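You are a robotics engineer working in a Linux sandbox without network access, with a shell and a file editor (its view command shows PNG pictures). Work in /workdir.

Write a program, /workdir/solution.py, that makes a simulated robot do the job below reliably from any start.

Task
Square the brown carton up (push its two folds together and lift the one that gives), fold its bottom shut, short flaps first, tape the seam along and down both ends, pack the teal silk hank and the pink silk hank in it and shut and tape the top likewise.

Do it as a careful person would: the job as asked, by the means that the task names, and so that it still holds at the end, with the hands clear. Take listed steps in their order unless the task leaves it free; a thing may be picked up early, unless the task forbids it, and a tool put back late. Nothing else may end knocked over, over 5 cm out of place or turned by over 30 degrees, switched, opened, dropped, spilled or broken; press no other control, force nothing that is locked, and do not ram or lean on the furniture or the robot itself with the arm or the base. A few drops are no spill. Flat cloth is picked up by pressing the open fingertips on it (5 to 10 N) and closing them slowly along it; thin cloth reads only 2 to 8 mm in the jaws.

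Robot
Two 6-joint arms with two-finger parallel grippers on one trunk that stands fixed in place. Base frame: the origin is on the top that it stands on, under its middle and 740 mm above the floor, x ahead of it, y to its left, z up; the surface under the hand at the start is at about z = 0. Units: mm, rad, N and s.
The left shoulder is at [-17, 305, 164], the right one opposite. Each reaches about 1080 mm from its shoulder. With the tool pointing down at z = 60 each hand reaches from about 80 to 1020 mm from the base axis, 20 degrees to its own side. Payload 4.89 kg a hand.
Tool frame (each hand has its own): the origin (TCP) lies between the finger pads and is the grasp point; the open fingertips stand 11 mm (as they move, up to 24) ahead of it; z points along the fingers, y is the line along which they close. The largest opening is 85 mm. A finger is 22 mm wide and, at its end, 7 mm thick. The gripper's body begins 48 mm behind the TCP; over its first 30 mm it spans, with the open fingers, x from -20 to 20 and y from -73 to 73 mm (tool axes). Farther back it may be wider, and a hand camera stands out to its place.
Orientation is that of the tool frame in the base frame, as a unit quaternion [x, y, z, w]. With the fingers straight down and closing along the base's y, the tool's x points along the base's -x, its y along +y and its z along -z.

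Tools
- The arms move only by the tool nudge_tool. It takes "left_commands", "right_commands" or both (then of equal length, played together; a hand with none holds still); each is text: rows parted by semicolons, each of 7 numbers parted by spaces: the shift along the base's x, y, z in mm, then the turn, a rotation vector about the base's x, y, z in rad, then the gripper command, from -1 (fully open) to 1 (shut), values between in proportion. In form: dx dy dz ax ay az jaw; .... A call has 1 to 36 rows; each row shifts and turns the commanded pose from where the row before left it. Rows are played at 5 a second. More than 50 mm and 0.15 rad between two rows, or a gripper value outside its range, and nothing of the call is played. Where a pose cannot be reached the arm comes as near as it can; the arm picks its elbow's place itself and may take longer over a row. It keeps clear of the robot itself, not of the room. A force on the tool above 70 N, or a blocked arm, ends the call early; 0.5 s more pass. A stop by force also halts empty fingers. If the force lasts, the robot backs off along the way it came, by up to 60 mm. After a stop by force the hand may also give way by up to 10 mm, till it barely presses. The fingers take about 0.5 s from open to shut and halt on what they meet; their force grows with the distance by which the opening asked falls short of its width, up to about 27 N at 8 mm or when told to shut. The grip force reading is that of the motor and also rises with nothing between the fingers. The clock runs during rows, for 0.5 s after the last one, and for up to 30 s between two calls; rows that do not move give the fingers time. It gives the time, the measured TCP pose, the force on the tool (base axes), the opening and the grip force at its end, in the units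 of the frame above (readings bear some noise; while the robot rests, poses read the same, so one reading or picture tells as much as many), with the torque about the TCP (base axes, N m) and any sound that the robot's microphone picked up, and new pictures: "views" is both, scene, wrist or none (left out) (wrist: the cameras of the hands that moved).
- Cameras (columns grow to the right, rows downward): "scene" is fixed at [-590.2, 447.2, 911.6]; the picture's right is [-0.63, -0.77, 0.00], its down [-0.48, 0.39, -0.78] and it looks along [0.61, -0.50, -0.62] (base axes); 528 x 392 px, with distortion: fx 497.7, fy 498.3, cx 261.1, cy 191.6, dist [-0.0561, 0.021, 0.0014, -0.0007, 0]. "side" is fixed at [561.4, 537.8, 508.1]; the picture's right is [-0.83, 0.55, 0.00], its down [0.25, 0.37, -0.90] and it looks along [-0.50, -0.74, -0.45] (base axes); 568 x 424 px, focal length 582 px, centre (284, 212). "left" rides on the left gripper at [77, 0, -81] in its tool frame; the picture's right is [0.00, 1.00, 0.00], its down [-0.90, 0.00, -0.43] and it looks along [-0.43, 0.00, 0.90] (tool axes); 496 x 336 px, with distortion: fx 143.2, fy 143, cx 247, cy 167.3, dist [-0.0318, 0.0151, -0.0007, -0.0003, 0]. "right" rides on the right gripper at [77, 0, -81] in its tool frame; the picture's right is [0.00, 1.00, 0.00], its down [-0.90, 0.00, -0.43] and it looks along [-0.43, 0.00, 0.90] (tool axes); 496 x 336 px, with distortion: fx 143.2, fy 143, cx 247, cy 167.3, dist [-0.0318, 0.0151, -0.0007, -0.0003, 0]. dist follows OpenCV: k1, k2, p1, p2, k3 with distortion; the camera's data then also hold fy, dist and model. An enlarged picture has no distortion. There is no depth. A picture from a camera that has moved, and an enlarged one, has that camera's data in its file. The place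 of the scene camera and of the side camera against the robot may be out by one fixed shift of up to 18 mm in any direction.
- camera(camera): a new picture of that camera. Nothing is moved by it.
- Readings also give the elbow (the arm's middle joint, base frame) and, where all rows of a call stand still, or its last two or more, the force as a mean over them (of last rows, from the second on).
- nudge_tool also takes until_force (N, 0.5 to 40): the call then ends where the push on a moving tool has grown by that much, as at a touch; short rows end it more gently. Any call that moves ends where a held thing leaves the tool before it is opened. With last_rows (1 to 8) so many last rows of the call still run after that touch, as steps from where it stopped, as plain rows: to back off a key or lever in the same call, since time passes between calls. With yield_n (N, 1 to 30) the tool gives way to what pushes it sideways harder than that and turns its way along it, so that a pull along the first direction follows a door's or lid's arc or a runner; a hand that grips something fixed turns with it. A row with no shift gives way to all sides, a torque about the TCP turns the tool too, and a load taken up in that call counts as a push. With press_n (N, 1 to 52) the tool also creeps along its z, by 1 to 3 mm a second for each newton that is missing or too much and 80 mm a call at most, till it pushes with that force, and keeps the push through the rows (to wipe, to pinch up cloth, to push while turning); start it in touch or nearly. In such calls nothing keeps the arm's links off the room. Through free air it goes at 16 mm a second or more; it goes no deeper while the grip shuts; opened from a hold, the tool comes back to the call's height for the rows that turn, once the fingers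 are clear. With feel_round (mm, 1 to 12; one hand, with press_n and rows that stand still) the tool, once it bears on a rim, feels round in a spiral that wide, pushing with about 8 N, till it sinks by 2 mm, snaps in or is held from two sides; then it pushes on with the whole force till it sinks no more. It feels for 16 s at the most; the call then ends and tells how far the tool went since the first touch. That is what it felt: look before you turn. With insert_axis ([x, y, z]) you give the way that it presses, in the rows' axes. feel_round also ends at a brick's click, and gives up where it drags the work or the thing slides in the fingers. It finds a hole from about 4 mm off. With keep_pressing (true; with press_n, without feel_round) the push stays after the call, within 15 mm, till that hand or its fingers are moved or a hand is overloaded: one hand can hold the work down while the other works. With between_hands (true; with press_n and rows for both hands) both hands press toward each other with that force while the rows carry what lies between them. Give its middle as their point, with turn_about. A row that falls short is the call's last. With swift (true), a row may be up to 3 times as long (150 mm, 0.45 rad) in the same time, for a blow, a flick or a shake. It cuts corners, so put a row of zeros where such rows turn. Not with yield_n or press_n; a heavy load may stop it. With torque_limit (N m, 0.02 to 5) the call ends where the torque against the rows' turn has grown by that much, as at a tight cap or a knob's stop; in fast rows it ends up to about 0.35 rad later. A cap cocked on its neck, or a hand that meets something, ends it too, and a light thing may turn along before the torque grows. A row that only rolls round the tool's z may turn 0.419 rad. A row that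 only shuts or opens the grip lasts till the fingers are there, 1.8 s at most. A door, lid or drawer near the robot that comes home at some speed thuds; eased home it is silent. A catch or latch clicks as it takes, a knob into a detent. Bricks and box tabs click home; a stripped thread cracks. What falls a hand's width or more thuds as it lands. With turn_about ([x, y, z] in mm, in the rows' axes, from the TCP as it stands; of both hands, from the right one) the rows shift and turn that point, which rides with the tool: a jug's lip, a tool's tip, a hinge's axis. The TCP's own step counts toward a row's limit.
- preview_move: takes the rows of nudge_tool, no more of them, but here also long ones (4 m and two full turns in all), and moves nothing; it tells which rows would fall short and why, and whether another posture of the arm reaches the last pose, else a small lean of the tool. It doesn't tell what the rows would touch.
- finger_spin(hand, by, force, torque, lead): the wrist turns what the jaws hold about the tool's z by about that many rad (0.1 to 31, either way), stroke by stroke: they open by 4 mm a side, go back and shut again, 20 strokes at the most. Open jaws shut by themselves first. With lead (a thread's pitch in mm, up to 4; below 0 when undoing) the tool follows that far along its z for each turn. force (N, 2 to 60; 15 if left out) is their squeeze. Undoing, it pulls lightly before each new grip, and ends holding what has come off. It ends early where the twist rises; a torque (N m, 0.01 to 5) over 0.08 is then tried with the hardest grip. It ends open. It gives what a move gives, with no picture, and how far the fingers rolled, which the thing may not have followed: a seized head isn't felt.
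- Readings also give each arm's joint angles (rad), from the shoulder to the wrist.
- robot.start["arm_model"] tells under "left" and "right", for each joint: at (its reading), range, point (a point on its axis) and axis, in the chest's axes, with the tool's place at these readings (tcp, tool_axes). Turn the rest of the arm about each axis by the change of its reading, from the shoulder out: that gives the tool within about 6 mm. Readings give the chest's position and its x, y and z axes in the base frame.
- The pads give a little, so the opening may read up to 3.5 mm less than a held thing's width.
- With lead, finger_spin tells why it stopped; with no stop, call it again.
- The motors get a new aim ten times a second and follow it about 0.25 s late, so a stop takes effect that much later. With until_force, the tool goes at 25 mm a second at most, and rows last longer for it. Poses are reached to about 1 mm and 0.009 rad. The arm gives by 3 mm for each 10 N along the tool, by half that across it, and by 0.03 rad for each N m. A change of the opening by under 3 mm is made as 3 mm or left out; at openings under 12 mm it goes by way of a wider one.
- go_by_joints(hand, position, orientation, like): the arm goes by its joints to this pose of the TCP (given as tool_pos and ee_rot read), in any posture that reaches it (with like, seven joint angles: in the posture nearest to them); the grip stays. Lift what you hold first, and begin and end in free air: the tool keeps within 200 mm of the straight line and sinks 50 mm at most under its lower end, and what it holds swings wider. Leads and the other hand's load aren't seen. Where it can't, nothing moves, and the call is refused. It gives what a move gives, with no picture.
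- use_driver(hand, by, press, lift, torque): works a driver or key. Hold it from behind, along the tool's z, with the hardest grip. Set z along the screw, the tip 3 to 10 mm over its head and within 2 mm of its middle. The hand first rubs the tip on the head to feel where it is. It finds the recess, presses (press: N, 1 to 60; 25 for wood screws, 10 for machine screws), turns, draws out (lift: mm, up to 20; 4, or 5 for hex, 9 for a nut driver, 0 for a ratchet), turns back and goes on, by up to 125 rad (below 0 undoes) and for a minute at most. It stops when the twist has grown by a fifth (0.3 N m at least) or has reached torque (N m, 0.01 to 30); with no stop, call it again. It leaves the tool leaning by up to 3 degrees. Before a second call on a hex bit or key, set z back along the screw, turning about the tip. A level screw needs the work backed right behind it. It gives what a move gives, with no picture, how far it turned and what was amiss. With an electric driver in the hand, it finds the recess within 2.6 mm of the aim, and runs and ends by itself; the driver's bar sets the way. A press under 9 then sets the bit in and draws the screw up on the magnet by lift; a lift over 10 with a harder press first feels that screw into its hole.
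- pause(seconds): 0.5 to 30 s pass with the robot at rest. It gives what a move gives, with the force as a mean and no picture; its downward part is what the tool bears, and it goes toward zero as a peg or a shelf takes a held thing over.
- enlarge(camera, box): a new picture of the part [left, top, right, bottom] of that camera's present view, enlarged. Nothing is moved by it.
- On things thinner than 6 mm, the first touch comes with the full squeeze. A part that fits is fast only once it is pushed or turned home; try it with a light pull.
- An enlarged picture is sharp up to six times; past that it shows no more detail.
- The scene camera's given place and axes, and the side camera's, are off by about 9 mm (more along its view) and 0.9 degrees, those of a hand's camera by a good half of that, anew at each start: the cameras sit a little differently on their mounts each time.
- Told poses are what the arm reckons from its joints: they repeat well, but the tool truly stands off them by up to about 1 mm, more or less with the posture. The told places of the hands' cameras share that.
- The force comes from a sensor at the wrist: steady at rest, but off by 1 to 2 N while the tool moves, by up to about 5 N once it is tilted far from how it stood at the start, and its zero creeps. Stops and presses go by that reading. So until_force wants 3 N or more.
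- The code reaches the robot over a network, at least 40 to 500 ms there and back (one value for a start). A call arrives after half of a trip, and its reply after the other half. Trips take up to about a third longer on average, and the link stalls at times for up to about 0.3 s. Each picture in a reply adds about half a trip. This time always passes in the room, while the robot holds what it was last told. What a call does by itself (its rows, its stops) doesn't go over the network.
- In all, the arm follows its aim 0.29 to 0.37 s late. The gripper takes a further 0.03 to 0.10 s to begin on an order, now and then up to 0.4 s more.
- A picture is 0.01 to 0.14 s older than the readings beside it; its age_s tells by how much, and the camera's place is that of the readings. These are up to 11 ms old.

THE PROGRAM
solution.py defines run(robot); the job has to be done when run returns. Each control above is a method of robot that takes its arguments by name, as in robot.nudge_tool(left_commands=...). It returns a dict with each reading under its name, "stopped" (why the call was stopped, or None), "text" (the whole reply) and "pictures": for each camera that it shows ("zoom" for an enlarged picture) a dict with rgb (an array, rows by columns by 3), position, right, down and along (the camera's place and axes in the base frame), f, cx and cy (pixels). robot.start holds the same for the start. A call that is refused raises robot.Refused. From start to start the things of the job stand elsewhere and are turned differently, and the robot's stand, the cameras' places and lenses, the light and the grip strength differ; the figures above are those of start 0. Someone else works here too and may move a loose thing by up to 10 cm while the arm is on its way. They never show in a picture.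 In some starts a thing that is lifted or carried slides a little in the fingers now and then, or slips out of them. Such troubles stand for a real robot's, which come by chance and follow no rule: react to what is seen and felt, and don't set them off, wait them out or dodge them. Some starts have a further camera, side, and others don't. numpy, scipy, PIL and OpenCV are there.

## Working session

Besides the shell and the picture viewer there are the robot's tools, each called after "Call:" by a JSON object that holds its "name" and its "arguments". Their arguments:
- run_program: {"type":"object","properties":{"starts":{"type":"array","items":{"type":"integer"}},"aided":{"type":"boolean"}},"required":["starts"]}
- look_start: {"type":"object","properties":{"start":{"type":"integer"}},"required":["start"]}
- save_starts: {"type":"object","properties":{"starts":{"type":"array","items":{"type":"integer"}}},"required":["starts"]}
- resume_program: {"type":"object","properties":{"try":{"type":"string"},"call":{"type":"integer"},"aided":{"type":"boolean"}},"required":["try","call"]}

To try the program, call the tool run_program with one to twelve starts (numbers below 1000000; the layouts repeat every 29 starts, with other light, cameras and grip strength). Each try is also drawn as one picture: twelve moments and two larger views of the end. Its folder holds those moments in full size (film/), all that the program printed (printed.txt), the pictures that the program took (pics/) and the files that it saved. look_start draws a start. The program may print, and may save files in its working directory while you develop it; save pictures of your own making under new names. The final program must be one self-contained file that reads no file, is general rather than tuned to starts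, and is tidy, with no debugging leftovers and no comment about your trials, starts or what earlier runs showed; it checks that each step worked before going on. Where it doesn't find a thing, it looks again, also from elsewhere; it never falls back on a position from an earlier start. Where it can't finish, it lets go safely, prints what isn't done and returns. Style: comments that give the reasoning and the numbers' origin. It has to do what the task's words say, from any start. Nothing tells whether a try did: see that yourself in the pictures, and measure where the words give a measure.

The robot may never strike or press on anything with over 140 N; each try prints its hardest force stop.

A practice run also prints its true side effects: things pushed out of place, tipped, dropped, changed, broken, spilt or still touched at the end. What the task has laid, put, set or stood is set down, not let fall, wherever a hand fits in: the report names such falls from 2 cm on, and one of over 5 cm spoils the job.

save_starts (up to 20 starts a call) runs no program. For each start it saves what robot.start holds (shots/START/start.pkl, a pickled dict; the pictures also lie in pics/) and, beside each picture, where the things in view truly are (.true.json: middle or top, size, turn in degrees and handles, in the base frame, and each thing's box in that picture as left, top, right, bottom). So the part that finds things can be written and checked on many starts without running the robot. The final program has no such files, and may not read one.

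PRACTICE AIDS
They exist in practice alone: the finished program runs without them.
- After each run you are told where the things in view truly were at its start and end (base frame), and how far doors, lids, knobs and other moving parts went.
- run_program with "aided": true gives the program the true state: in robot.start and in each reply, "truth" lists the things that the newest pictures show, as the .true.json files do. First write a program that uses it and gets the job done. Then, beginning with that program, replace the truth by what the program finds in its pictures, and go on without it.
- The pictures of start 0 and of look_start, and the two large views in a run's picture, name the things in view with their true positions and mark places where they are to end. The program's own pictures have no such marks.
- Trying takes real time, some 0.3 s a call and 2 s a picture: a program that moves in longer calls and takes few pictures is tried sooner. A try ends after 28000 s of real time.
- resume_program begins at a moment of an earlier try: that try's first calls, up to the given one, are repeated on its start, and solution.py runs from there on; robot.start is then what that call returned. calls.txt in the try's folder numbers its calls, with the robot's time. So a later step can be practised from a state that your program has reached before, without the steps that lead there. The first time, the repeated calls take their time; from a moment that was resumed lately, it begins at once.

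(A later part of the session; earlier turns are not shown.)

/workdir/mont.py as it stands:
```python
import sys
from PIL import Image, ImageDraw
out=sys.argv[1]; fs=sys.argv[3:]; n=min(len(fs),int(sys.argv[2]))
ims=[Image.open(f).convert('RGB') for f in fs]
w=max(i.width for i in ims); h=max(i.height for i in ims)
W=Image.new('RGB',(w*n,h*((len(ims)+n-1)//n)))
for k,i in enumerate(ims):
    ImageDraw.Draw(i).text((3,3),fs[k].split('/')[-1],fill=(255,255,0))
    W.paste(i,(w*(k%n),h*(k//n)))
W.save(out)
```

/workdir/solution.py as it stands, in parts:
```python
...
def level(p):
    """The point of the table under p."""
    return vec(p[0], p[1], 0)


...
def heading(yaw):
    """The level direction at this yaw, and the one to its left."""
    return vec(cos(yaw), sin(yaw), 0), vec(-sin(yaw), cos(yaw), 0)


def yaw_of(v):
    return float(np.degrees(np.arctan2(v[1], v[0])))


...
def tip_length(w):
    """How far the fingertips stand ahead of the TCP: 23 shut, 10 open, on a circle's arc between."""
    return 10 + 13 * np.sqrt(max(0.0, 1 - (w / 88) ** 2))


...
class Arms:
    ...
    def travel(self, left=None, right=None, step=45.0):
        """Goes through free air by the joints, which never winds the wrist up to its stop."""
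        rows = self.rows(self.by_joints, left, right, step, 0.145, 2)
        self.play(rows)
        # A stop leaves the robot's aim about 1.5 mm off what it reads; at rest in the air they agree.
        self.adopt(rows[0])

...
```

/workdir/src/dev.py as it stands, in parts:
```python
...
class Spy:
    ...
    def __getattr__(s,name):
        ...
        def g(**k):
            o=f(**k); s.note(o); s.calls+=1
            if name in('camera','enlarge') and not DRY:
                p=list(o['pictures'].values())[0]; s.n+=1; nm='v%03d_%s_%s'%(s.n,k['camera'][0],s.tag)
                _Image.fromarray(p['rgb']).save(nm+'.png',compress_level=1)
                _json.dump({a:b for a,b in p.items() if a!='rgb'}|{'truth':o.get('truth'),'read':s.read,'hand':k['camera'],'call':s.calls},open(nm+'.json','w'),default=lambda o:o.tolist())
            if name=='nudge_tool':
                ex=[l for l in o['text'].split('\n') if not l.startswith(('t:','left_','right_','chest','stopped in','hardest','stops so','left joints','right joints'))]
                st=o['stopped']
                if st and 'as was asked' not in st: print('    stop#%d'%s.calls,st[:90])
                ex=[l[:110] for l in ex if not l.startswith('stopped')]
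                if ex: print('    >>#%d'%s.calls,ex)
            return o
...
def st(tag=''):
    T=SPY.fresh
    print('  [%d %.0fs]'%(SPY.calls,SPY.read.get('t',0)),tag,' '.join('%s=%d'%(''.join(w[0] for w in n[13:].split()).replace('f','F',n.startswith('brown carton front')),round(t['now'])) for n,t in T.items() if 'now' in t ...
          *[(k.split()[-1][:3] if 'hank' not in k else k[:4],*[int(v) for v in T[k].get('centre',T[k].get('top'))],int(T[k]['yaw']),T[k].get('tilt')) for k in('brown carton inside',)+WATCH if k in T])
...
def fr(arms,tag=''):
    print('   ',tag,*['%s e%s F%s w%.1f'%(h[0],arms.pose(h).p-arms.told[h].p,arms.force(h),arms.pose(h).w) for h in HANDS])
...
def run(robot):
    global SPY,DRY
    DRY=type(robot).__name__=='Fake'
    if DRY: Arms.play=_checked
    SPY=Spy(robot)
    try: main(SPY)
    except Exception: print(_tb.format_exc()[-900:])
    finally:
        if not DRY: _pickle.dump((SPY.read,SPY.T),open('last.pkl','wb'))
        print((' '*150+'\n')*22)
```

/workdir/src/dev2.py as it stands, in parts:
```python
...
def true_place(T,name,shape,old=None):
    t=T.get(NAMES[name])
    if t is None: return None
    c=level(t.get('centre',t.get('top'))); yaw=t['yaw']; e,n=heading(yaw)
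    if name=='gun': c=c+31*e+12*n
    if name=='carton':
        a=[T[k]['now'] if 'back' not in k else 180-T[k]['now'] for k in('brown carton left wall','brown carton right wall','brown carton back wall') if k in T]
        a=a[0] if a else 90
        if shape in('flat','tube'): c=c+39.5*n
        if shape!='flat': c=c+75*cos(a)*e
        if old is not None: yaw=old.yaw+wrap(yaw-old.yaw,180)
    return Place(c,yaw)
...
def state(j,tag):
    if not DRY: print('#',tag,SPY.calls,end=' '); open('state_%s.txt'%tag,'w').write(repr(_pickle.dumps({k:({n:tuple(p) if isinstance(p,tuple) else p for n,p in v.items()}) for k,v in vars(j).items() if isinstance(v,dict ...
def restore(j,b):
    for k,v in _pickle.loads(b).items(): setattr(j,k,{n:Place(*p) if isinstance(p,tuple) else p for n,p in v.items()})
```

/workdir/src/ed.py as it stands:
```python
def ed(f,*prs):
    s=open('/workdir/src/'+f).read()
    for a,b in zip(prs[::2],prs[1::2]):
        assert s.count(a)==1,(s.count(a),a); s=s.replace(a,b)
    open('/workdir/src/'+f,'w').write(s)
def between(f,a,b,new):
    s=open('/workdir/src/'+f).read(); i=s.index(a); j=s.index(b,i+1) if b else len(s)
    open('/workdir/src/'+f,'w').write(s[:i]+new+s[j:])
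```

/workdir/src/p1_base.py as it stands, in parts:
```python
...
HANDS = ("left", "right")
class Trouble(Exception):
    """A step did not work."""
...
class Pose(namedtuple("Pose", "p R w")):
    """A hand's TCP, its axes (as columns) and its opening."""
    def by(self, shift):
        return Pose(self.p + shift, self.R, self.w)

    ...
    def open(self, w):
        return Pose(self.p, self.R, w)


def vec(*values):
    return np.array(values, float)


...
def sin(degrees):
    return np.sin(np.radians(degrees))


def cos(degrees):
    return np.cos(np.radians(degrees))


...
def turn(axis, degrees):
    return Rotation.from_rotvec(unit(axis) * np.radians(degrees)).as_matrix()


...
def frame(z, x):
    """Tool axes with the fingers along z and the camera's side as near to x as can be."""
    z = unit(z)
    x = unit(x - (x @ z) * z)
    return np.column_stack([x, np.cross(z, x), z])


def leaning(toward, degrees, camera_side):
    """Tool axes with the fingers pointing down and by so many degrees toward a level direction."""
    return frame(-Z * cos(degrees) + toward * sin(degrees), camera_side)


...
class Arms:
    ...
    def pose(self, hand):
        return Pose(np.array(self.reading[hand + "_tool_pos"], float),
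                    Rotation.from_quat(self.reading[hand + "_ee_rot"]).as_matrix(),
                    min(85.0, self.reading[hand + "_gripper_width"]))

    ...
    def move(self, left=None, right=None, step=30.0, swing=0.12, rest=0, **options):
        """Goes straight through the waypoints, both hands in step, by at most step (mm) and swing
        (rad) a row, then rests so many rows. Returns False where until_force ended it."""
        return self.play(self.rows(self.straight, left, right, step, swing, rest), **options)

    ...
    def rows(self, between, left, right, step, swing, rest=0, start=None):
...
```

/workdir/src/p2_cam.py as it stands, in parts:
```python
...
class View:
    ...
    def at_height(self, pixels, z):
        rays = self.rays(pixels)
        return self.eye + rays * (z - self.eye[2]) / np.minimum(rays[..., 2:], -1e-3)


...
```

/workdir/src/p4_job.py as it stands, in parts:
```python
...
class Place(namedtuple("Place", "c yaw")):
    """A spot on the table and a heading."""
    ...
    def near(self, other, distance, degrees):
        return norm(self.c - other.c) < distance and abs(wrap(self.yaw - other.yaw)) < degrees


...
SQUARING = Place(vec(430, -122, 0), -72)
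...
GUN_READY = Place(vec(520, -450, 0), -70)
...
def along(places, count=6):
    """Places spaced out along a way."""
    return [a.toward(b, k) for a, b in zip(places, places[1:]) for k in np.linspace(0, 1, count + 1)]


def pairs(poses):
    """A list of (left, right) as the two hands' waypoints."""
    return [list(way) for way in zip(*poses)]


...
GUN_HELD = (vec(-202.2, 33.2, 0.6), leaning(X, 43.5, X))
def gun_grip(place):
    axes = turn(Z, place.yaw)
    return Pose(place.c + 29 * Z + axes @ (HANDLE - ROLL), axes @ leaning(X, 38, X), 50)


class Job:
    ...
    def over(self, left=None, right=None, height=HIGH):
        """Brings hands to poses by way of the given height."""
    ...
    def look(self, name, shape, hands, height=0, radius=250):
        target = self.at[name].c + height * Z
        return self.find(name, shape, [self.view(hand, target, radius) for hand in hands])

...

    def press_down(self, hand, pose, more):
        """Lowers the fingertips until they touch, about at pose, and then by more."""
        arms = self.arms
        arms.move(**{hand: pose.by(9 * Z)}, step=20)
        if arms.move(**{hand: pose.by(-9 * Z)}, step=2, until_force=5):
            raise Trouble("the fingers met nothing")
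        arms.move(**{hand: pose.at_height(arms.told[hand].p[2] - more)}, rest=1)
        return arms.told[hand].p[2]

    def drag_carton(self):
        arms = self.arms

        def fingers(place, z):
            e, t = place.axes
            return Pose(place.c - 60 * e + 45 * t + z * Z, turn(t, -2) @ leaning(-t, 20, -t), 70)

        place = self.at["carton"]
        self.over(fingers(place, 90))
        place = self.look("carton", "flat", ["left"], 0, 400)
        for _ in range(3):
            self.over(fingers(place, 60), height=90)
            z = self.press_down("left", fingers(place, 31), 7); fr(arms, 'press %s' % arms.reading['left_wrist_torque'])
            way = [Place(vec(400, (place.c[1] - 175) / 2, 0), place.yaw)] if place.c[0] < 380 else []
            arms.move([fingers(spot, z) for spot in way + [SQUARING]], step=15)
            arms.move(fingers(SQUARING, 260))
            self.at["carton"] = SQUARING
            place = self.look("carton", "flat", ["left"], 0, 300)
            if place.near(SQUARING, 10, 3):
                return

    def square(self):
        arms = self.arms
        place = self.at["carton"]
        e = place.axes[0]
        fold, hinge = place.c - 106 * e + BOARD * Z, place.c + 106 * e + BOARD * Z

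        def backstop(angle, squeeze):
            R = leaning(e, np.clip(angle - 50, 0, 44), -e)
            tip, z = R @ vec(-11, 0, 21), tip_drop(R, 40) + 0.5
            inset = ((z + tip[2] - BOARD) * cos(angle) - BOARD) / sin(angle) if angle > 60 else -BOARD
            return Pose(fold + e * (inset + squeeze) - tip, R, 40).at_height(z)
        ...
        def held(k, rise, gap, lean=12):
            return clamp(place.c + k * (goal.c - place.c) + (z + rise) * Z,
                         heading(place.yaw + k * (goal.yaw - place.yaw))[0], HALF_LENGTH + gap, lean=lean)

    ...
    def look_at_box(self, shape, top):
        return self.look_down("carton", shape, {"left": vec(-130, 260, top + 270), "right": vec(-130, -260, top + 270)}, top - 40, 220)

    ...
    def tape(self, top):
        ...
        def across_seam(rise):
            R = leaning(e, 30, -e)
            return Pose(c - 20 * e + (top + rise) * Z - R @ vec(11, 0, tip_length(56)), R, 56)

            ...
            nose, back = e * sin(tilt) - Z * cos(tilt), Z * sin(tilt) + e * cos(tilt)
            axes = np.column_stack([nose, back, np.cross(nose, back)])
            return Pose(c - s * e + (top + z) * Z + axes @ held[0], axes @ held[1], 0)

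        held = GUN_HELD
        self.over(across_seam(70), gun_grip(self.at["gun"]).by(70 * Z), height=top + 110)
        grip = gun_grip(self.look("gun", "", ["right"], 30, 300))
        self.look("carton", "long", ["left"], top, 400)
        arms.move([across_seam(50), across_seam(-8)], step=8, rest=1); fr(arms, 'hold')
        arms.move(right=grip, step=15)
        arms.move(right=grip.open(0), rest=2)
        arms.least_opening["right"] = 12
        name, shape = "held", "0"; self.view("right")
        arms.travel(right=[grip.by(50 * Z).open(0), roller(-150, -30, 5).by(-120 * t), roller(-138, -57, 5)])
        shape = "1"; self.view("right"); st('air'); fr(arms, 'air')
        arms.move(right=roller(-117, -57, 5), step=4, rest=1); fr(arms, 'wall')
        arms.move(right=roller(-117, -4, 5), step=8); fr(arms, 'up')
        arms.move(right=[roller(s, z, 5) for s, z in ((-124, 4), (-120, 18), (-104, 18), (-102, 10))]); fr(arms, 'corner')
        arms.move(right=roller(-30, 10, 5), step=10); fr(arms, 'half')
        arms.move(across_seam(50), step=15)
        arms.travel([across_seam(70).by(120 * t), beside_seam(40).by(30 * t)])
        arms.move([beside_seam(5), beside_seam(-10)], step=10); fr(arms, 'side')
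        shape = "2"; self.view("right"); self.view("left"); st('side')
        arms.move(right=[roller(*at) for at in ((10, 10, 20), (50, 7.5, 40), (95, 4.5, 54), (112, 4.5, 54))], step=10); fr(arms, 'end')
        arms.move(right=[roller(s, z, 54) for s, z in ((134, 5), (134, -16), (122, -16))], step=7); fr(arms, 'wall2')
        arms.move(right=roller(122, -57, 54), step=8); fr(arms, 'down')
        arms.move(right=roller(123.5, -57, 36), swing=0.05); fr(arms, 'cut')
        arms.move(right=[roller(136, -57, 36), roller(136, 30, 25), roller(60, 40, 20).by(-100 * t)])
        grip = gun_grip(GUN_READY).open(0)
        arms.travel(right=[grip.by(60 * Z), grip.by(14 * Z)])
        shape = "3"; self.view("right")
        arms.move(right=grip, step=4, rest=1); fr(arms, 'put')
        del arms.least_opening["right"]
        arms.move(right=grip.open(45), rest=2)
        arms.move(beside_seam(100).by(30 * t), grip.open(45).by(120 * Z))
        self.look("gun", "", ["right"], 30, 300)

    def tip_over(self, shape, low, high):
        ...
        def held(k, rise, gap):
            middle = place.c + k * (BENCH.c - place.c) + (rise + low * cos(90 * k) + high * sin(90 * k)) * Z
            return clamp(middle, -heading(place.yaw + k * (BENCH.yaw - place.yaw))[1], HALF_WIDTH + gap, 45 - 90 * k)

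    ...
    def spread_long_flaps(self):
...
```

```bash
cd /workdir/src; python3 - <<'EOF'
from ed import *
between('p4_job.py',"    def press_down(","    def square(",'''    def press_down(self, hand, pose, more):
        """Lowers the fingertips until they touch, about at pose, and then by more."""
        arms = self.arms
        arms.move(**{hand: pose.by(9 * Z)}, step=20)
        if arms.move(**{hand: pose.by(-12 * Z)}, step=2, until_force=5):
            raise Trouble("the fingers met nothing")
        print('   touch', round(arms.told[hand].p[2] - pose.p[2], 1))
        arms.move(**{hand: pose.at_height(arms.told[hand].p[2] - more)}, rest=1)
        return arms.told[hand].p[2]

    def drag_carton(self):
        arms = self.arms

        def near_end(spot, z):
            e, t = spot.axes
            return Pose(spot.c - 60 * e + 45 * t + z * Z, turn(t, -2) @ leaning(-t, 20, -t), 70)

        def far_end(spot, z):
            e, t = spot.axes
            return Pose(spot.c + 190 * e + z * Z, frame(-Z, -t), 40)

        place = self.at["carton"]
        self.over(near_end(place, 90))
        place = self.look("carton", "flat", ["left"], 0, 400)
        z = self.press_down("left", near_end(place, 31), 5)
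        lane = Place(vec(380, (place.c[1] - 175) / 2, 0), place.yaw)
        arms.move([near_end(spot, z) for spot in (lane, Place(vec(450, -160, 0), SQUARING.yaw))], step=15)
        arms.move(arms.told["left"].at_height(260))
        self.at["carton"] = SQUARING
        place = self.look("carton", "flat", ["left"], 0, 300)
        for _ in range(3):
            self.over(near_end(place, 60), far_end(place, 60), height=150)
            z = self.press_down("left", near_end(place, 31), 4), self.press_down("right", far_end(place, 35), 4)
            arms.move(*pairs((near_end(spot, z[0]), far_end(spot, z[1])) for spot in along([place, SQUARING], 12)), step=12, rest=1)
            fr(arms, 'drag')
            arms.move(near_end(SQUARING, 220), far_end(SQUARING, 220))
            self.at["carton"] = SQUARING
            place = self.look("carton", "flat", HANDS, 0, 400)
            if place.near(SQUARING, 10, 3):
                return

''')
ed('dev.py',"    except Exception: print(_tb.format_exc()[-900:])","    except Exception as e: print('EXC',repr(e)[:200],[(f.name,f.lineno) for f in _tb.extract_tb(e.__traceback__)][1:],[f.line[:130] for f in _tb.extract_tb(e.__traceback__) if f.name not in('move','play','travel','rows','_checked')][-1])",
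"        print((' '*150","        for n in [n for n in SPY.T if 'NOPE' in n]: pass\n        print((' '*150",
"if st and 'as was asked' not in st: print('    stop#%d'%s.calls,st[:90])","if st and 'as was asked' not in st: print('    stop#%d'%s.calls,st[11:75].replace('the held thing left the tool; the command','LEFT'))")
EOF
./mk; ./dr 4 | grep -v square
```

```text
no truth gun
   touch -2.5
   touch -2.5
   touch -2.5
   choice (35, (135, 12))
   touch -2.5
  [127 228s] air  ('ins', 131, -117, 79, -111, None)
  [136 244s] side  ('ins', 131, -117, 79, -111, None)
dry done
```

Call:
{"name": "run_program", "arguments": {"starts": [4], "aided": true}}

```text
start 4: the program ran to its end; ended at 319 s after 172 calls; force stops 1, the hardest at 70 N; side effects: post carton is still touched; post carton back is still touched; post carton back bottom is still touched; post carton front top is still touched; picture: runs/054_start4/film.png
truly, at the start (base frame, mm): brown carton middle [168.0, -131.0, 2.0], turned -111.0 degrees; teal silk hank middle [232.0, 165.0, 27.0], turned -63.0 degrees; brown carton inside top [131.0, -117.0, 79.0], turned -111.0 degrees; pink silk hank middle [156.0, 126.0, 27.0], turned -63.0 degrees; carton leaflet middle [503.0, -190.0, 133.0], turned -106.0 degrees; blue towel middle [290.0, 366.0, 26.0], its own corners [[234.0, 280.0, 9.0], [267.0, 335.0, 1.0], [325.0, 450.0, 1.0], [230.0, 330.0, 14.0]], 16% lying open; brown carton back top flap middle [192.0, -301.0, 11.0], turned to 0.0 degrees (shut 90.0, open 0.0); brown carton front top flap middle [246.0, -161.0, 2.0], turned to 0.0 degrees (shut 90.0, open 0.0); brown carton left top flap middle [255.0, -127.0, 8.0], turned to 0.0 degrees (shut 90.0, open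 0.0)
truly, at the end (base frame, mm): brown carton middle [492.0, -51.0, 114.0], turned 108.0 degrees; teal silk hank middle [232.0, 165.0, 27.0], turned -63.0 degrees; brown carton inside top [425.0, 4.0, 111.0], turned 108.0 degrees; pink silk hank middle [156.0, 126.0, 27.0], turned -63.0 degrees; brown carton back wall middle [431.0, 91.0, 114.0], turned to 92.6 degrees (shut 90.0, open 0.0); brown carton back bottom flap middle [382.0, 35.0, 116.0], turned to 54.9 degrees (shut 90.0, open 0.0); brown carton front bottom flap middle [417.0, -50.0, 113.0], turned to 51.9 degrees (shut 90.0, open 0.0); brown carton front top flap middle [568.0, -16.0, 113.0], turned to 2.3 degrees (shut 90.0, open 0.0); brown carton right bottom flap middle [421.0, 8.0, 188.0], turned to 88.8 degrees (shut 90.0, open 0.0); brown carton back top flap middle [509.0, 123.0, 114.0], turned to 1.4 degrees (shut 90.0, open 0.0); brown carton right wall middle [460.0, 25.0, 226.0], turned to 87.4 degrees (shut 90.0, open 0.0); brown carton left bottom flap middle [424.0, -1.0, 40.0], turned to 88.8 degrees (shut 90.0, open 0.0); brown carton right top flap middle [534.0, 56.0, 225.0], turned to 0.0 degrees (shut 90.0, open 0.0); brown carton left wall middle [463.0, 16.0, 2.0], turned to 87.4 degrees (shut 90.0, open 0.0); brown carton left top flap middle [537.0, 47.0, 2.0], turned to 0.3 degrees (shut 90.0, open 0.0); order board middle [194.0, 145.0, 3.0], turned -153.0 degrees
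truly, parts that move: brown carton back top flap turns from 90 (shut) to 0 (open) degrees: 0 at the start, -0.1 to 4 on the way, 1.4 at the end; brown carton front top flap turns from 90 (shut) to 0 (open) degrees: 0 at the start, -0.5 to 3.1 on the way, 2.3 at the end; brown carton left top flap turns from 90 (shut) to 0 (open) degrees: 0 at the start, 0 to 0.3 on the way, 0.3 at the end; brown carton back wall turns from 90 (shut) to 0 (open) degrees: 178 at the start, 45.1 to 178 on the way, 92.6 at the end; brown carton left wall turns from 90 (shut) to 0 (open) degrees: 2 at the start, 2 to 134.9 on the way, 87.4 at the end; brown carton back bottom flap turns from 90 (shut) to 0 (open) degrees: 0 at the start, 0 to 90.3 on the way, 54.9 at the end; brown carton front bottom flap turns from 90 (shut) to 0 (open) degrees: 0 at the start, 0 to 90.3 on the way, 51.9 at the end; brown carton left bottom flap turns from 90 (shut) to 0 (open) degrees: 0 at the start, 0 to 161 on the way, 88.8 at the end
```

```bash
cd /workdir; W=150 src/show
```

```text
runs/054_start4
  [24 35s] leaflet  [ 503. -190.] -106 lw=2 ('ins', 131, -117, 79, -111, None) ('gun', 116, -569, 29, -1, 0)
  [31 48s] leaflet  [626. 324.] -91  ('ins', 131, -117, 79, -111, None)
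  [36 60s] carton flat [ 167.9 -131.2] -111 lw=2 ('ins', 131, -117, 79, -111, None)
   touch -3.0
    stop#41 row 3 (left hand): LEFTed p
  [43 74s] carton flat [ 439.9 -160.1] -80 lw=2 ('ins', 401, -167, 79, -80, None)
   touch -2.7
   touch 0.1
    drag l e[ 1.1 -0.7  4.2] F[-0.3 -1.8  4.3] w69.2 r e[ 1.  -1.2  3.2] F[-0.7 -3.   7.9] w40.8
  [55 91s] carton flat [ 431.6 -125.8] -72 lw=2 ('ins', 394, -138, 79, -72, None)
  [59 97s] carton flat [ 431.6 -125.8] -72 lw=2 ('ins', 394, -138, 79, -72, None)
    squeeze l e[-2.9  9.5  0.3] F[-11.   33.3   9.6] w40.4 r e[  4.5 -11.    3.1] F[ 12.  -37.4   0.7] w40.4
    105 l e[ 0.3 -0.1 -0.4] F[ 0.2 -0.7  1.7] w40.0 r e[0.2 0.3 1.3] F[-1.  -0.6  3.3] w40.4
    130 l e[ 0.7 -0.  -0.6] F[ 0.9 -1.9  2.4] w40.0 r e[-0.3  0.   1.1] F[-0.3  1.   2.9] w40.4
  [72 121s] carton tube [ 432.4 -126.6] -72 lw=80 ('ins', 391, -127, 79, -72, None)
    clamp l e[-1.3  2.1 -0.3] F[-2.6 10.8  2.6] w70.8 r e[ 0.8 -3.3  0.4] F[ 5.4 -8.9 -0.4] w70.8
  [81 140s] carton open [ 433.1 -121.2] -72 lw=90 Ftf=1 ('ins', 433, -121, 161, -72, None)
    clamp l e[-0.7  3.1 -1.4] F[-4.2 11.5  0. ] w70.4 r e[ 0.9 -3.1  0.6] F[  5.  -11.2  -0.3] w69.6
  [90 158s] carton open [459.8   6. ] 0 lbf=8 rbf=6 lw=89 Ftf=1 ('ins', 459, 6, 161, 0, None)
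    short l e[0.1 0.  0.4] F[2.3 1.1 2.5] w30.4 r e[-0.2 -0.1  0.8] F[-2.  -0.2  3.3] w30.0
  [99 180s] carton short [460.6   6. ] 1 lbf=88 lw=89 rbf=87 btf=1 ('ins', 459, 6, 161, 1, None)
    long30 l e[0.3 1.5 0.5] F[0.1 5.6 1.7] w30.0 r e[-0.  -2.4  0.5] F[ 1.  -5.7 -0.3] w30.0
    long l e[0.8 0.7 4.3] F[-0.8  3.  12. ] w30.4 r e[ 0.7 -1.1  4.4] F[-0.4 -2.1  8.3] w30.0
  [108 197s] carton long [461.8   5. ] 1 Fbf=46 bbf=46 lbf=88 rbf=88 lw=89 ('ins', 460, 5, 161, 1, None)
# folded 108    choice (35, (135, 24))
  [111 203s] gun  [ 147.2 -557.5] -1 bbf=46 lbf=88 Fbf=46 lw=89 ('ins', 460, 5, 161, 1, None) ('gun', 116, -569, 29, -1, 0)
   touch -2.2
    press [-0.14, 0.03, 0.09] l e[ 0.1  0.1 -0.1] F[ 0.6 -1.4  2.1] w85.0 r e[ 0.3 -0.4  4.5] F[ 0.2  1.6 16.8] w70.4
    stop#115 row 5 (right hand): LEFTed 
    stop#117 row 3 (right hand): LEFTed 
  [119 219s] gun  [ 507.9 -447. ] -70 bbf=46 lbf=88 Fbf=46 lw=89 ('ins', 460, 5, 161, 1, None) ('gun', 486, -422, 29, -70, 0)
# gun 119   [123 229s] gun  [ 507.9 -447. ] -70 Fbf=46 bbf=46 lbf=88 lw=89 ('ins', 460, 5, 161, 1, None) ('gun', 486, -422, 29, -70, 0)
  [124 229s] carton long [461.8   5. ] 1 Fbf=46 bbf=46 lbf=88 rbf=88 lw=89 ('ins', 460, 5, 161, 1, None) ('gun', 486, -422, 29, -70, 0)
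    hold l e[ 0.8 -0.4  6.1] F[ 1.9 -0.4 13.3] w57.2 r e[-0.1 -0.4 -0.7] F[-0.2  1.   1.7] w52.0
  [130 241s] air Fbf=90 bbf=90 lbf=90 rbf=90 lw=89 Ftf=1 ('ins', 459, 5, 161, 1, None) ('gun', 638, -4, 261, -74, 74)
    air l e[ 0.8 -0.3  6.1] F[ 1.6 -0.4 13.2] w57.2 r e[0. 0. 0.] F[ 1.1  2.1 -4.2] w22.0
    wall l e[ 0.7 -0.3  6.1] F[ 1.5 -0.3 12.9] w57.2 r e[ 1.4 -0.5  0.5] F[ 4.9  2.7 -4. ] w22.0
    up l e[ 0.7 -0.4  6.1] F[ 1.3 -0.3 13.2] w57.6 r e[0.4 0.1 0.2] F[ 2.9  2.4 -3.7] w22.0
    corner l e[ 0.7 -0.4  6.1] F[ 1.3 -0.3 13. ] w57.2 r e[0.1 0.2 0.2] F[ 1.   2.6 -3.8] w22.0
    half l e[ 0.7 -0.4  6.1] F[ 1.4 -0.1 13.3] w57.6 r e[ 0.  -0.3 -0.5] F[ 1.3  2.6 -3.7] w22.0
    side l e[0.  0.3 6.6] F[-1.3 -1.6 19.7] w81.2 r e[ 0.2 -0.9  0.8] F[ 1.   2.3 -1. ] w22.0
  [139 258s] side bbf=90 rbf=90 lbf=90 Fbf=82 lw=88 btf=1 ('ins', 459, 7, 161, 1, None) ('gun', 530, -6, 330, -71, 74)
    end l e[-0.1  0.5  6.5] F[-1.9 -0.5 19.4] w81.2 r e[-0.3 -0.8  0.8] F[-0.6  3.7  1.4] w22.0
    wall2 l e[-0.1  0.5  6.5] F[-1.8 -0.4 19.5] w81.2 r e[-0.4 -0.8 -0.4] F[-1.2  3.7 -3.1] w22.0
    down l e[-0.1  0.5  6.5] F[-2.  -0.7 19.8] w81.2 r e[-0.4 -1.1 -0.5] F[ 1.1  3.1 -4.1] w22.0
    cut l e[1.1 0.2 6.4] F[ 1.9 -2.4 17.2] w81.2 r e[-2.7 -0.7 -0.9] F[-6.3  3.5 -3.7] w22.0
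    put l e[0.8 0.4 6.4] F[ 1.1 -1.4 17.5] w81.2 r e[0.3 0.  0.1] F[-0.9  0.2 -1.1] w22.0
    stop#149 row 3 (left hand): LEFTed p
  [151 286s] gun  [ 519.9 -446. ] -70 bbf=53 Fbf=52 rbf=88 lbf=88 lw=88 btf=1 ('ins', 464, 5, 161, 3, None) ('gun', 498, -421, 29, -70, 0)
  [155 291s] carton taped [466.1   5.1] 3 bbf=53 Fbf=52 lbf=88 lw=88 rbf=88 btf=1 ('ins', 464, 5, 161, 3, None)
# taped 155   [159 296s] carton taped [466.1   5.1] 3 bbf=53 Fbf=52 btf=1 rbf=88 lbf=88 lw=88 ('ins', 464, 5, 161, 3, None)
    clamp l e[ 0.8  2.5 -0.2] F[-1.6 11.9  2.2] w71.2 r e[ 1.6 -3.4  0.2] F[  2.  -10.5   0.8] w70.0
    stop#164 row 4 (right hand): LEFTed 
  [171 317s] carton end [421.    6.1] 89 bbf=52 Fbf=52 rbf=87 lbf=87 lw=90 ('ins', 421, 6, 114, 89, None)
    stop#172 row 8 (right hand): the force on the tool passed its limit at 70
    >>#172 ['the right wrist leant on something, up to 43 N']
EXC Trouble('the robot stopped: stopped in row 8 (right hand): the force on the tool passed its limit at 70 N (the readings are from after the stop); 
172 319.4 s nudge_tool
06:03:46
```

```bash
cd /workdir; python3 mont.py /tmp/m.png 3 runs/054_start4/v*held*.png $(ls runs/054_start4/v*l_carton-long*.png | tail -1); cat > /tmp/t6.py <<'EOF'
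exec(open('/workdir/src/off.py').read())
class A(Arms):
    def __init__(s): pass
a=A(); c=vec(460,5,0); e=X; t=Y; held=GUN_HELD; top=169
def roller(s, z, tilt):
    nose, back = e * sin(tilt) - Z * cos(tilt), Z * sin(tilt) + e * cos(tilt)
    axes = np.column_stack([nose, back, np.cross(nose, back)])
    return Pose(c - s * e + (top + z) * Z + axes @ held[0], axes @ held[1], 0)
g=gun_grip(GUN_READY)
for r in a.rows(a.by_joints,None,[g.by(50*Z),roller(-150,-30,5).by(-120*t),roller(-138,-57,5)],45,.145,start={'right':g}):
    p=r['right']; G=p.R@held[1].T; print(p.p.round(),(p.p-G@held[0]).round(),end=';')
EOF
python3 /tmp/t6.py
```

```text
[ 463. -375.   56.] [ 501. -576.   36.];[ 462. -375.   81.] [ 500. -576.   61.];[ 481. -355.   79.] [ 516. -552.   36.];[ 498. -333.   80.] [ 531. -525.   15.];[ 514. -311.   85.] [ 544. -495.   -2.];[ 530. -289.   94.] [ 555. -462.  -13.];[ 544. -266.  107.] [ 565. -426.  -19.];[ 557. -244.  124.] [ 574. -389.  -20.];[ 570. -222.  145.] [ 582. -350.  -14.];[ 581. -201.  170.] [ 589. -310.   -3.];[ 592. -180.  198.] [ 594. -270.   13.];[ 602. -161.  230.] [ 599. -229.   36.];[ 611. -144.  265.] [ 604. -190.   65.];[ 618. -129.  303.] [ 607. -152.   99.];[ 625. -116.  343.] [ 610. -115.  139.];[625. -77. 334.] [610. -77. 130.];[621. -37. 325.] [606. -37. 121.];[613.   4. 316.] [598.   5. 112.];
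```

View /tmp/m.png

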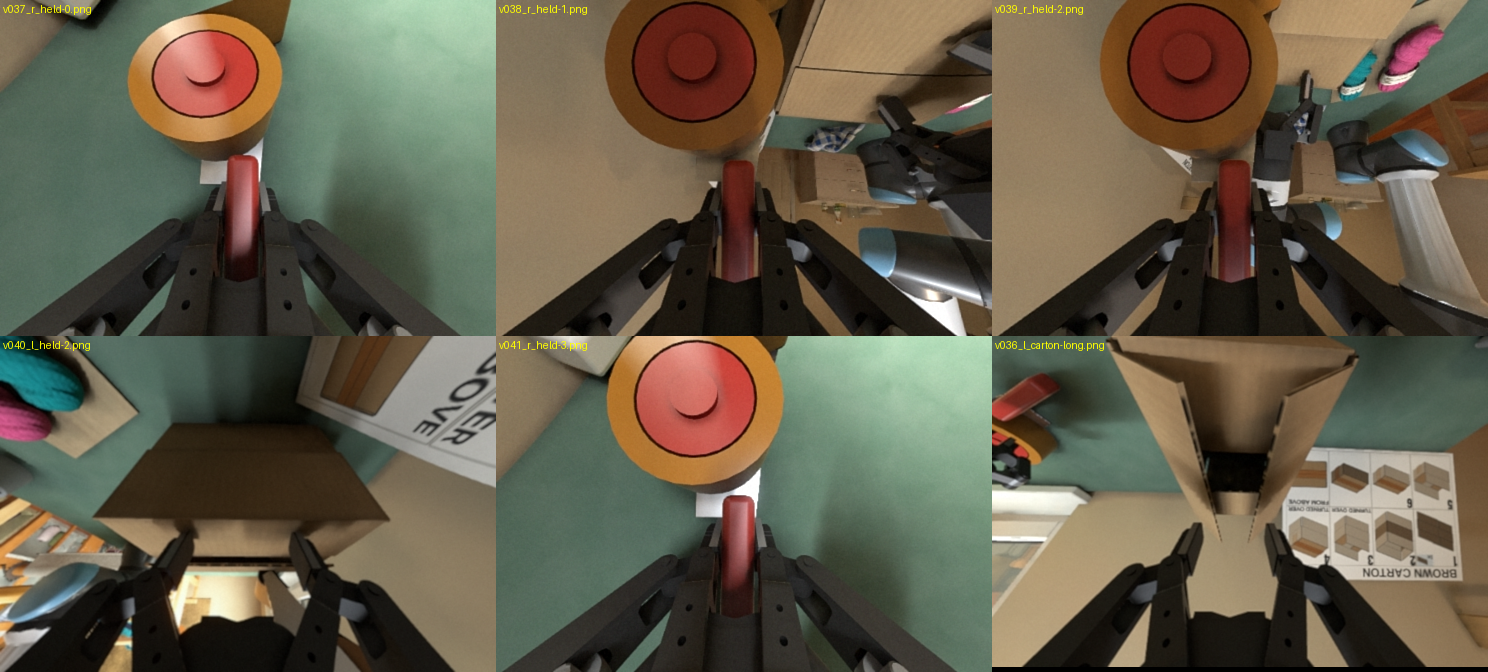

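```bash
cd /workdir/src; python3 - <<'EOF'
from ed import *
ed('p4_job.py',"arms.travel(right=[grip.by(50 * Z).open(0), roller(-150, -30, 5).by(-120 * t), roller(-138, -57, 5)])","arms.move(right=[grip.by(45 * Z).open(0), roller(-150, 130 - top, 5).by(-120 * t), roller(-138, -57, 5)], step=48, swing=0.145, rest=1)",
"arms.travel(right=[grip.by(60 * Z), grip.by(14 * Z)])","arms.move(right=[grip.by(60 * Z), grip.by(14 * Z)], step=48, swing=0.145)",
"tip_length(56)), R, 56)","tip_length(64)), R, 64)","across_seam(-8)","across_seam(-10)")
EOF
cat > mk <<'EOF'
#!/bin/bash
# ./mk [run state]
cd /workdir/src; cat p?_*.py dev.py dev2.py > ../solution.py
[ -n "$1" ] && echo "STATE=$(cat $(ls -d ../runs/$1* | head -1)/state_$2.txt)" >> ../solution.py
cat e.py >> ../solution.py; python3 -m py_compile ../solution.py
EOF
cat > e.py <<'EOF'
WATCH=('red tape gun',)
def main(robot):
    j=Job(robot); restore(j,STATE); j.tape(169); j.look_at_box('taped',169); state(j,'taped'); j.tip_over('taped',122,114); j.tip_over('end',114,47.5)
    j.look_at_box('up',95); state(j,'up'); j.spread_long_flaps(); j.look_at_box('spread',95); state(j,'spread')
EOF
python3 - <<'EOF'
from ed import *
ed('dev2.py',"        if shape!='flat': c=c+75*cos(a)*e\n","""        if shape=='end':
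            a,b=[vec(*T['brown carton '+k]['pivot']) for k in('back top flap','front top flap')]; yaw=yaw_of(a-b)-90
            return Place(level(a+b)/2-45.5*heading(yaw)[0],yaw)
        if shape!='flat': c=c+75*cos(a)*e
""")
EOF
./mk 054 gun; ./dr 4
```

```text
  [12 18s] air  ('ins', 131, -117, 79, -111, None)
  [21 34s] side  ('ins', 131, -117, 79, -111, None)
dry done
```

Call:
{"name": "resume_program", "arguments": {"try": "054_start4", "call": 119, "aided": true}}

```text
start 4: the program ran to its end; ended at 336 s after 64 calls; force stops 1, the hardest at 71 N; side effects: post carton back bottom is still touched; picture: runs/055_start4/film.png
truly, at the start (base frame, mm): brown carton middle [168.0, -131.0, 2.0], turned -111.0 degrees; teal silk hank middle [232.0, 165.0, 27.0], turned -63.0 degrees; brown carton inside top [131.0, -117.0, 79.0], turned -111.0 degrees; pink silk hank middle [156.0, 126.0, 27.0], turned -63.0 degrees; carton leaflet middle [503.0, -190.0, 133.0], turned -106.0 degrees; blue towel middle [290.0, 366.0, 26.0], its own corners [[234.0, 280.0, 9.0], [267.0, 335.0, 1.0], [325.0, 450.0, 1.0], [230.0, 330.0, 14.0]], 16% lying open; brown carton back top flap middle [192.0, -301.0, 11.0], turned to 0.0 degrees (shut 90.0, open 0.0); brown carton front top flap middle [246.0, -161.0, 2.0], turned to 0.0 degrees (shut 90.0, open 0.0); brown carton left top flap middle [255.0, -127.0, 8.0], turned to 0.0 degrees (shut 90.0, open 0.0)
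truly, at the end (base frame, mm): brown carton middle [483.0, -55.0, 114.0], turned -36.0 degrees; teal silk hank middle [232.0, 165.0, 27.0], turned -63.0 degrees; brown carton inside top [426.0, 10.0, 115.0], turned -36.0 degrees; pink silk hank middle [156.0, 126.0, 27.0], turned -63.0 degrees; brown carton right wall middle [466.0, 19.0, 226.0], turned to 90.5 degrees (shut 90.0, open 0.0); brown carton right bottom flap middle [423.0, 8.0, 188.0], turned to 87.6 degrees (shut 90.0, open 0.0); brown carton right top flap middle [543.0, 37.0, 225.0], turned to 0.0 degrees (shut 90.0, open 0.0); brown carton back bottom flap middle [391.0, 47.0, 114.0], turned to 59.0 degrees (shut 90.0, open 0.0); brown carton front bottom flap middle [408.0, -42.0, 115.0], turned to 51.9 degrees (shut 90.0, open 0.0); brown carton back wall middle [446.0, 94.0, 114.0], turned to 89.5 degrees (shut 90.0, open 0.0); brown carton front top flap middle [564.0, -36.0, 113.0], turned to -0.5 degrees (shut 90.0, open 0.0); brown carton back top flap middle [528.0, 113.0, 113.0], turned to 2.2 degrees (shut 90.0, open 0.0); brown carton left bottom flap middle [422.0, 10.0, 41.0], turned to 88.0 degrees (shut 90.0, open 0.0); brown carton left wall middle [463.0, 20.0, 2.0], turned to 90.5 degrees (shut 90.0, open 0.0); brown carton left top flap middle [541.0, 39.0, 2.0], turned to 1.2 degrees (shut 90.0, open 0.0); order board middle [194.0, 145.0, 3.0], turned -153.0 degrees
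truly, parts that move: brown carton back top flap turns from 90 (shut) to 0 (open) degrees: 0 at the start, -0.1 to 2.6 on the way, 2.2 at the end; brown carton front top flap turns from 90 (shut) to 0 (open) degrees: 0 at the start, -0.6 to 0.8 on the way, -0.5 at the end; brown carton left top flap turns from 90 (shut) to 0 (open) degrees: 0 at the start, 0 to 1.2 on the way, 1.2 at the end; brown carton back wall turns from 90 (shut) to 0 (open) degrees: 178 at the start, 45.1 to 178 on the way, 89.5 at the end; brown carton left wall turns from 90 (shut) to 0 (open) degrees: 2 at the start, 2 to 134.9 on the way, 90.5 at the end; brown carton back bottom flap turns from 90 (shut) to 0 (open) degrees: 0 at the start, 0 to 90.3 on the way, 59 at the end; brown carton front bottom flap turns from 90 (shut) to 0 (open) degrees: 0 at the start, 0 to 90.3 on the way, 51.9 at the end; brown carton left bottom flap turns from 90 (shut) to 0 (open) degrees: 0 at the start, 0 to 161 on the way, 88 at the end
```

```bash
cd /workdir; W=150 src/show
```

```text
runs/055_start4
  [5 230s] gun  [ 507.9 -447. ] -70 Fbf=46 bbf=46 lbf=88 lw=89 ('ins', 460, 5, 161, 1, None) ('gun', 486, -422, 29, -70, 0)
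  [6 230s] carton long [461.8   5. ] 1 Fbf=46 bbf=46 lbf=88 rbf=88 lw=89 ('ins', 460, 5, 161, 1, None) ('gun', 486, -422, 29, -70, 0)
    hold l e[ 0.8 -0.5  7.2] F[ 1.9 -0.6 15.4] w66.0 r e[-0.6 -0.4  0.3] F[-0.5  0.4  1.5] w52.0
  [12 241s] air Fbf=90 bbf=90 lbf=90 rbf=90 lw=89 Ftf=1 ('ins', 460, 5, 161, 1, None) ('gun', 637, 4, 259, -45, 85)
    air l e[ 0.8 -0.4  7.1] F[ 1.7 -0.9 15.7] w66.0 r e[-0.2 -0.9  0.5] F[ 0.8  2.2 -3.5] w22.0
    wall l e[ 0.7 -0.4  7.1] F[ 1.5 -0.8 15.8] w66.0 r e[ 0.7 -0.7  1.2] F[ 6.1  2.4 -4. ] w22.0
    up l e[ 0.7 -0.4  7.1] F[ 1.6 -0.2 15.8] w66.0 r e[ 0.7 -0.7  1.7] F[ 5.   2.5 -3.9] w22.0
    corner l e[ 0.7 -0.4  7.1] F[ 1.4 -0.1 15.9] w66.0 r e[-1.3 -0.9  1.5] F[ 1.6  3.1 -3.7] w22.0
    half l e[ 0.7 -0.4  7.1] F[ 1.6 -0.4 15.9] w66.0 r e[-0.3 -1.2  0.7] F[ 1.1  2.1 -4. ] w22.0
    stop#17 row 3 (left hand): LEFTed p
    side l e[ 0.  -0.5  6.6] F[-2.8 -1.9 17.2] w80.8 r e[-0.2 -0.3  0.5] F[1.4 2.3 2.7] w22.0
  [22 259s] side bbf=90 rbf=90 lbf=90 Fbf=90 lw=89 btf=2 Ftf=-1 ('ins', 459, 7, 161, 1, None) ('gun', 530, 2, 326, -47, 85)
    end l e[ 0.6 -0.8  6.1] F[-1.9 -1.5 16.8] w82.0 r e[-0.4 -0.8  0.6] F[2.5 3.6 2.5] w22.0
    wall2 l e[ 0.7 -0.8  6.1] F[-1.5 -1.4 16.5] w82.0 r e[-1.  -0.3 -1.9] F[-1.4  3.8 -3.7] w22.0
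    down l e[ 0.7 -0.7  6.2] F[-1.7 -1.5 16.9] w82.0 r e[-0.7 -0.5 -1.4] F[-1.6  3.4 -2.3] w22.0
    cut l e[ 2.2 -0.3  6.4] F[ 1.4 -0.9 15.5] w82.0 r e[-2.3 -0.8 -1.6] F[-5.1  2.3 -3.9] w22.0
    put l e[ 1.9 -0.3  6.4] F[ 1.8 -1.2 15.5] w82.0 r e[-0.1 -0.6  0.3] F[-1.3  0.6  2.8] w22.0
    stop#32 row 3 (left hand): LEFTed p
  [34 286s] gun  [ 520.9 -451. ] -70 bbf=53 Fbf=53 lbf=88 lw=90 btf=2 ('ins', 468, 6, 161, 3, None) ('gun', 499, -426, 29, -70, 0)
  [38 291s] carton taped [468.1   6. ] 3 bbf=53 Fbf=53 lbf=88 lw=90 rbf=87 btf=2 ('ins', 468, 6, 161, 3, None)
# taped 38   [42 296s] carton taped [468.1   6. ] 3 Fbf=53 bbf=53 btf=2 lbf=88 lw=90 ('ins', 468, 6, 161, 3, None)
    clamp l e[ 0.4  2.8 -0.5] F[-1.4 12.   2.4] w69.2 r e[ 0.9 -3.5 -0.4] F[  2.4 -11.4   1.2] w70.4
  [53 315s] carton end [461.    4.8] -0 btf=1 bbf=52 Fbf=52 lbf=87 lw=90 ('ins', 421, 5, 113, 89, None)
    clamp l e[1.  2.8 0.4] F[-0.7  8.9  2.6] w69.2 r e[ 0.4 -3.4 -0.5] F[ 1.2 -8.   1.9] w70.4
  [63 331s] carton up [426.    5.1] 89 rbf=87 Fbf=52 bbf=52 btf=1 lbf=87 lw=90 ('ins', 426, 5, 114, 89, None)
# up 63     stop#64 row 19 (right hand): the force on the tool passed its limit at 7
EXC Trouble('the robot stopped: stopped in row 19 (right hand): the force on the tool passed its limit at 71 N (the readings are from after the stop);
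183 336.4 s nudge_tool
06:10:47
```

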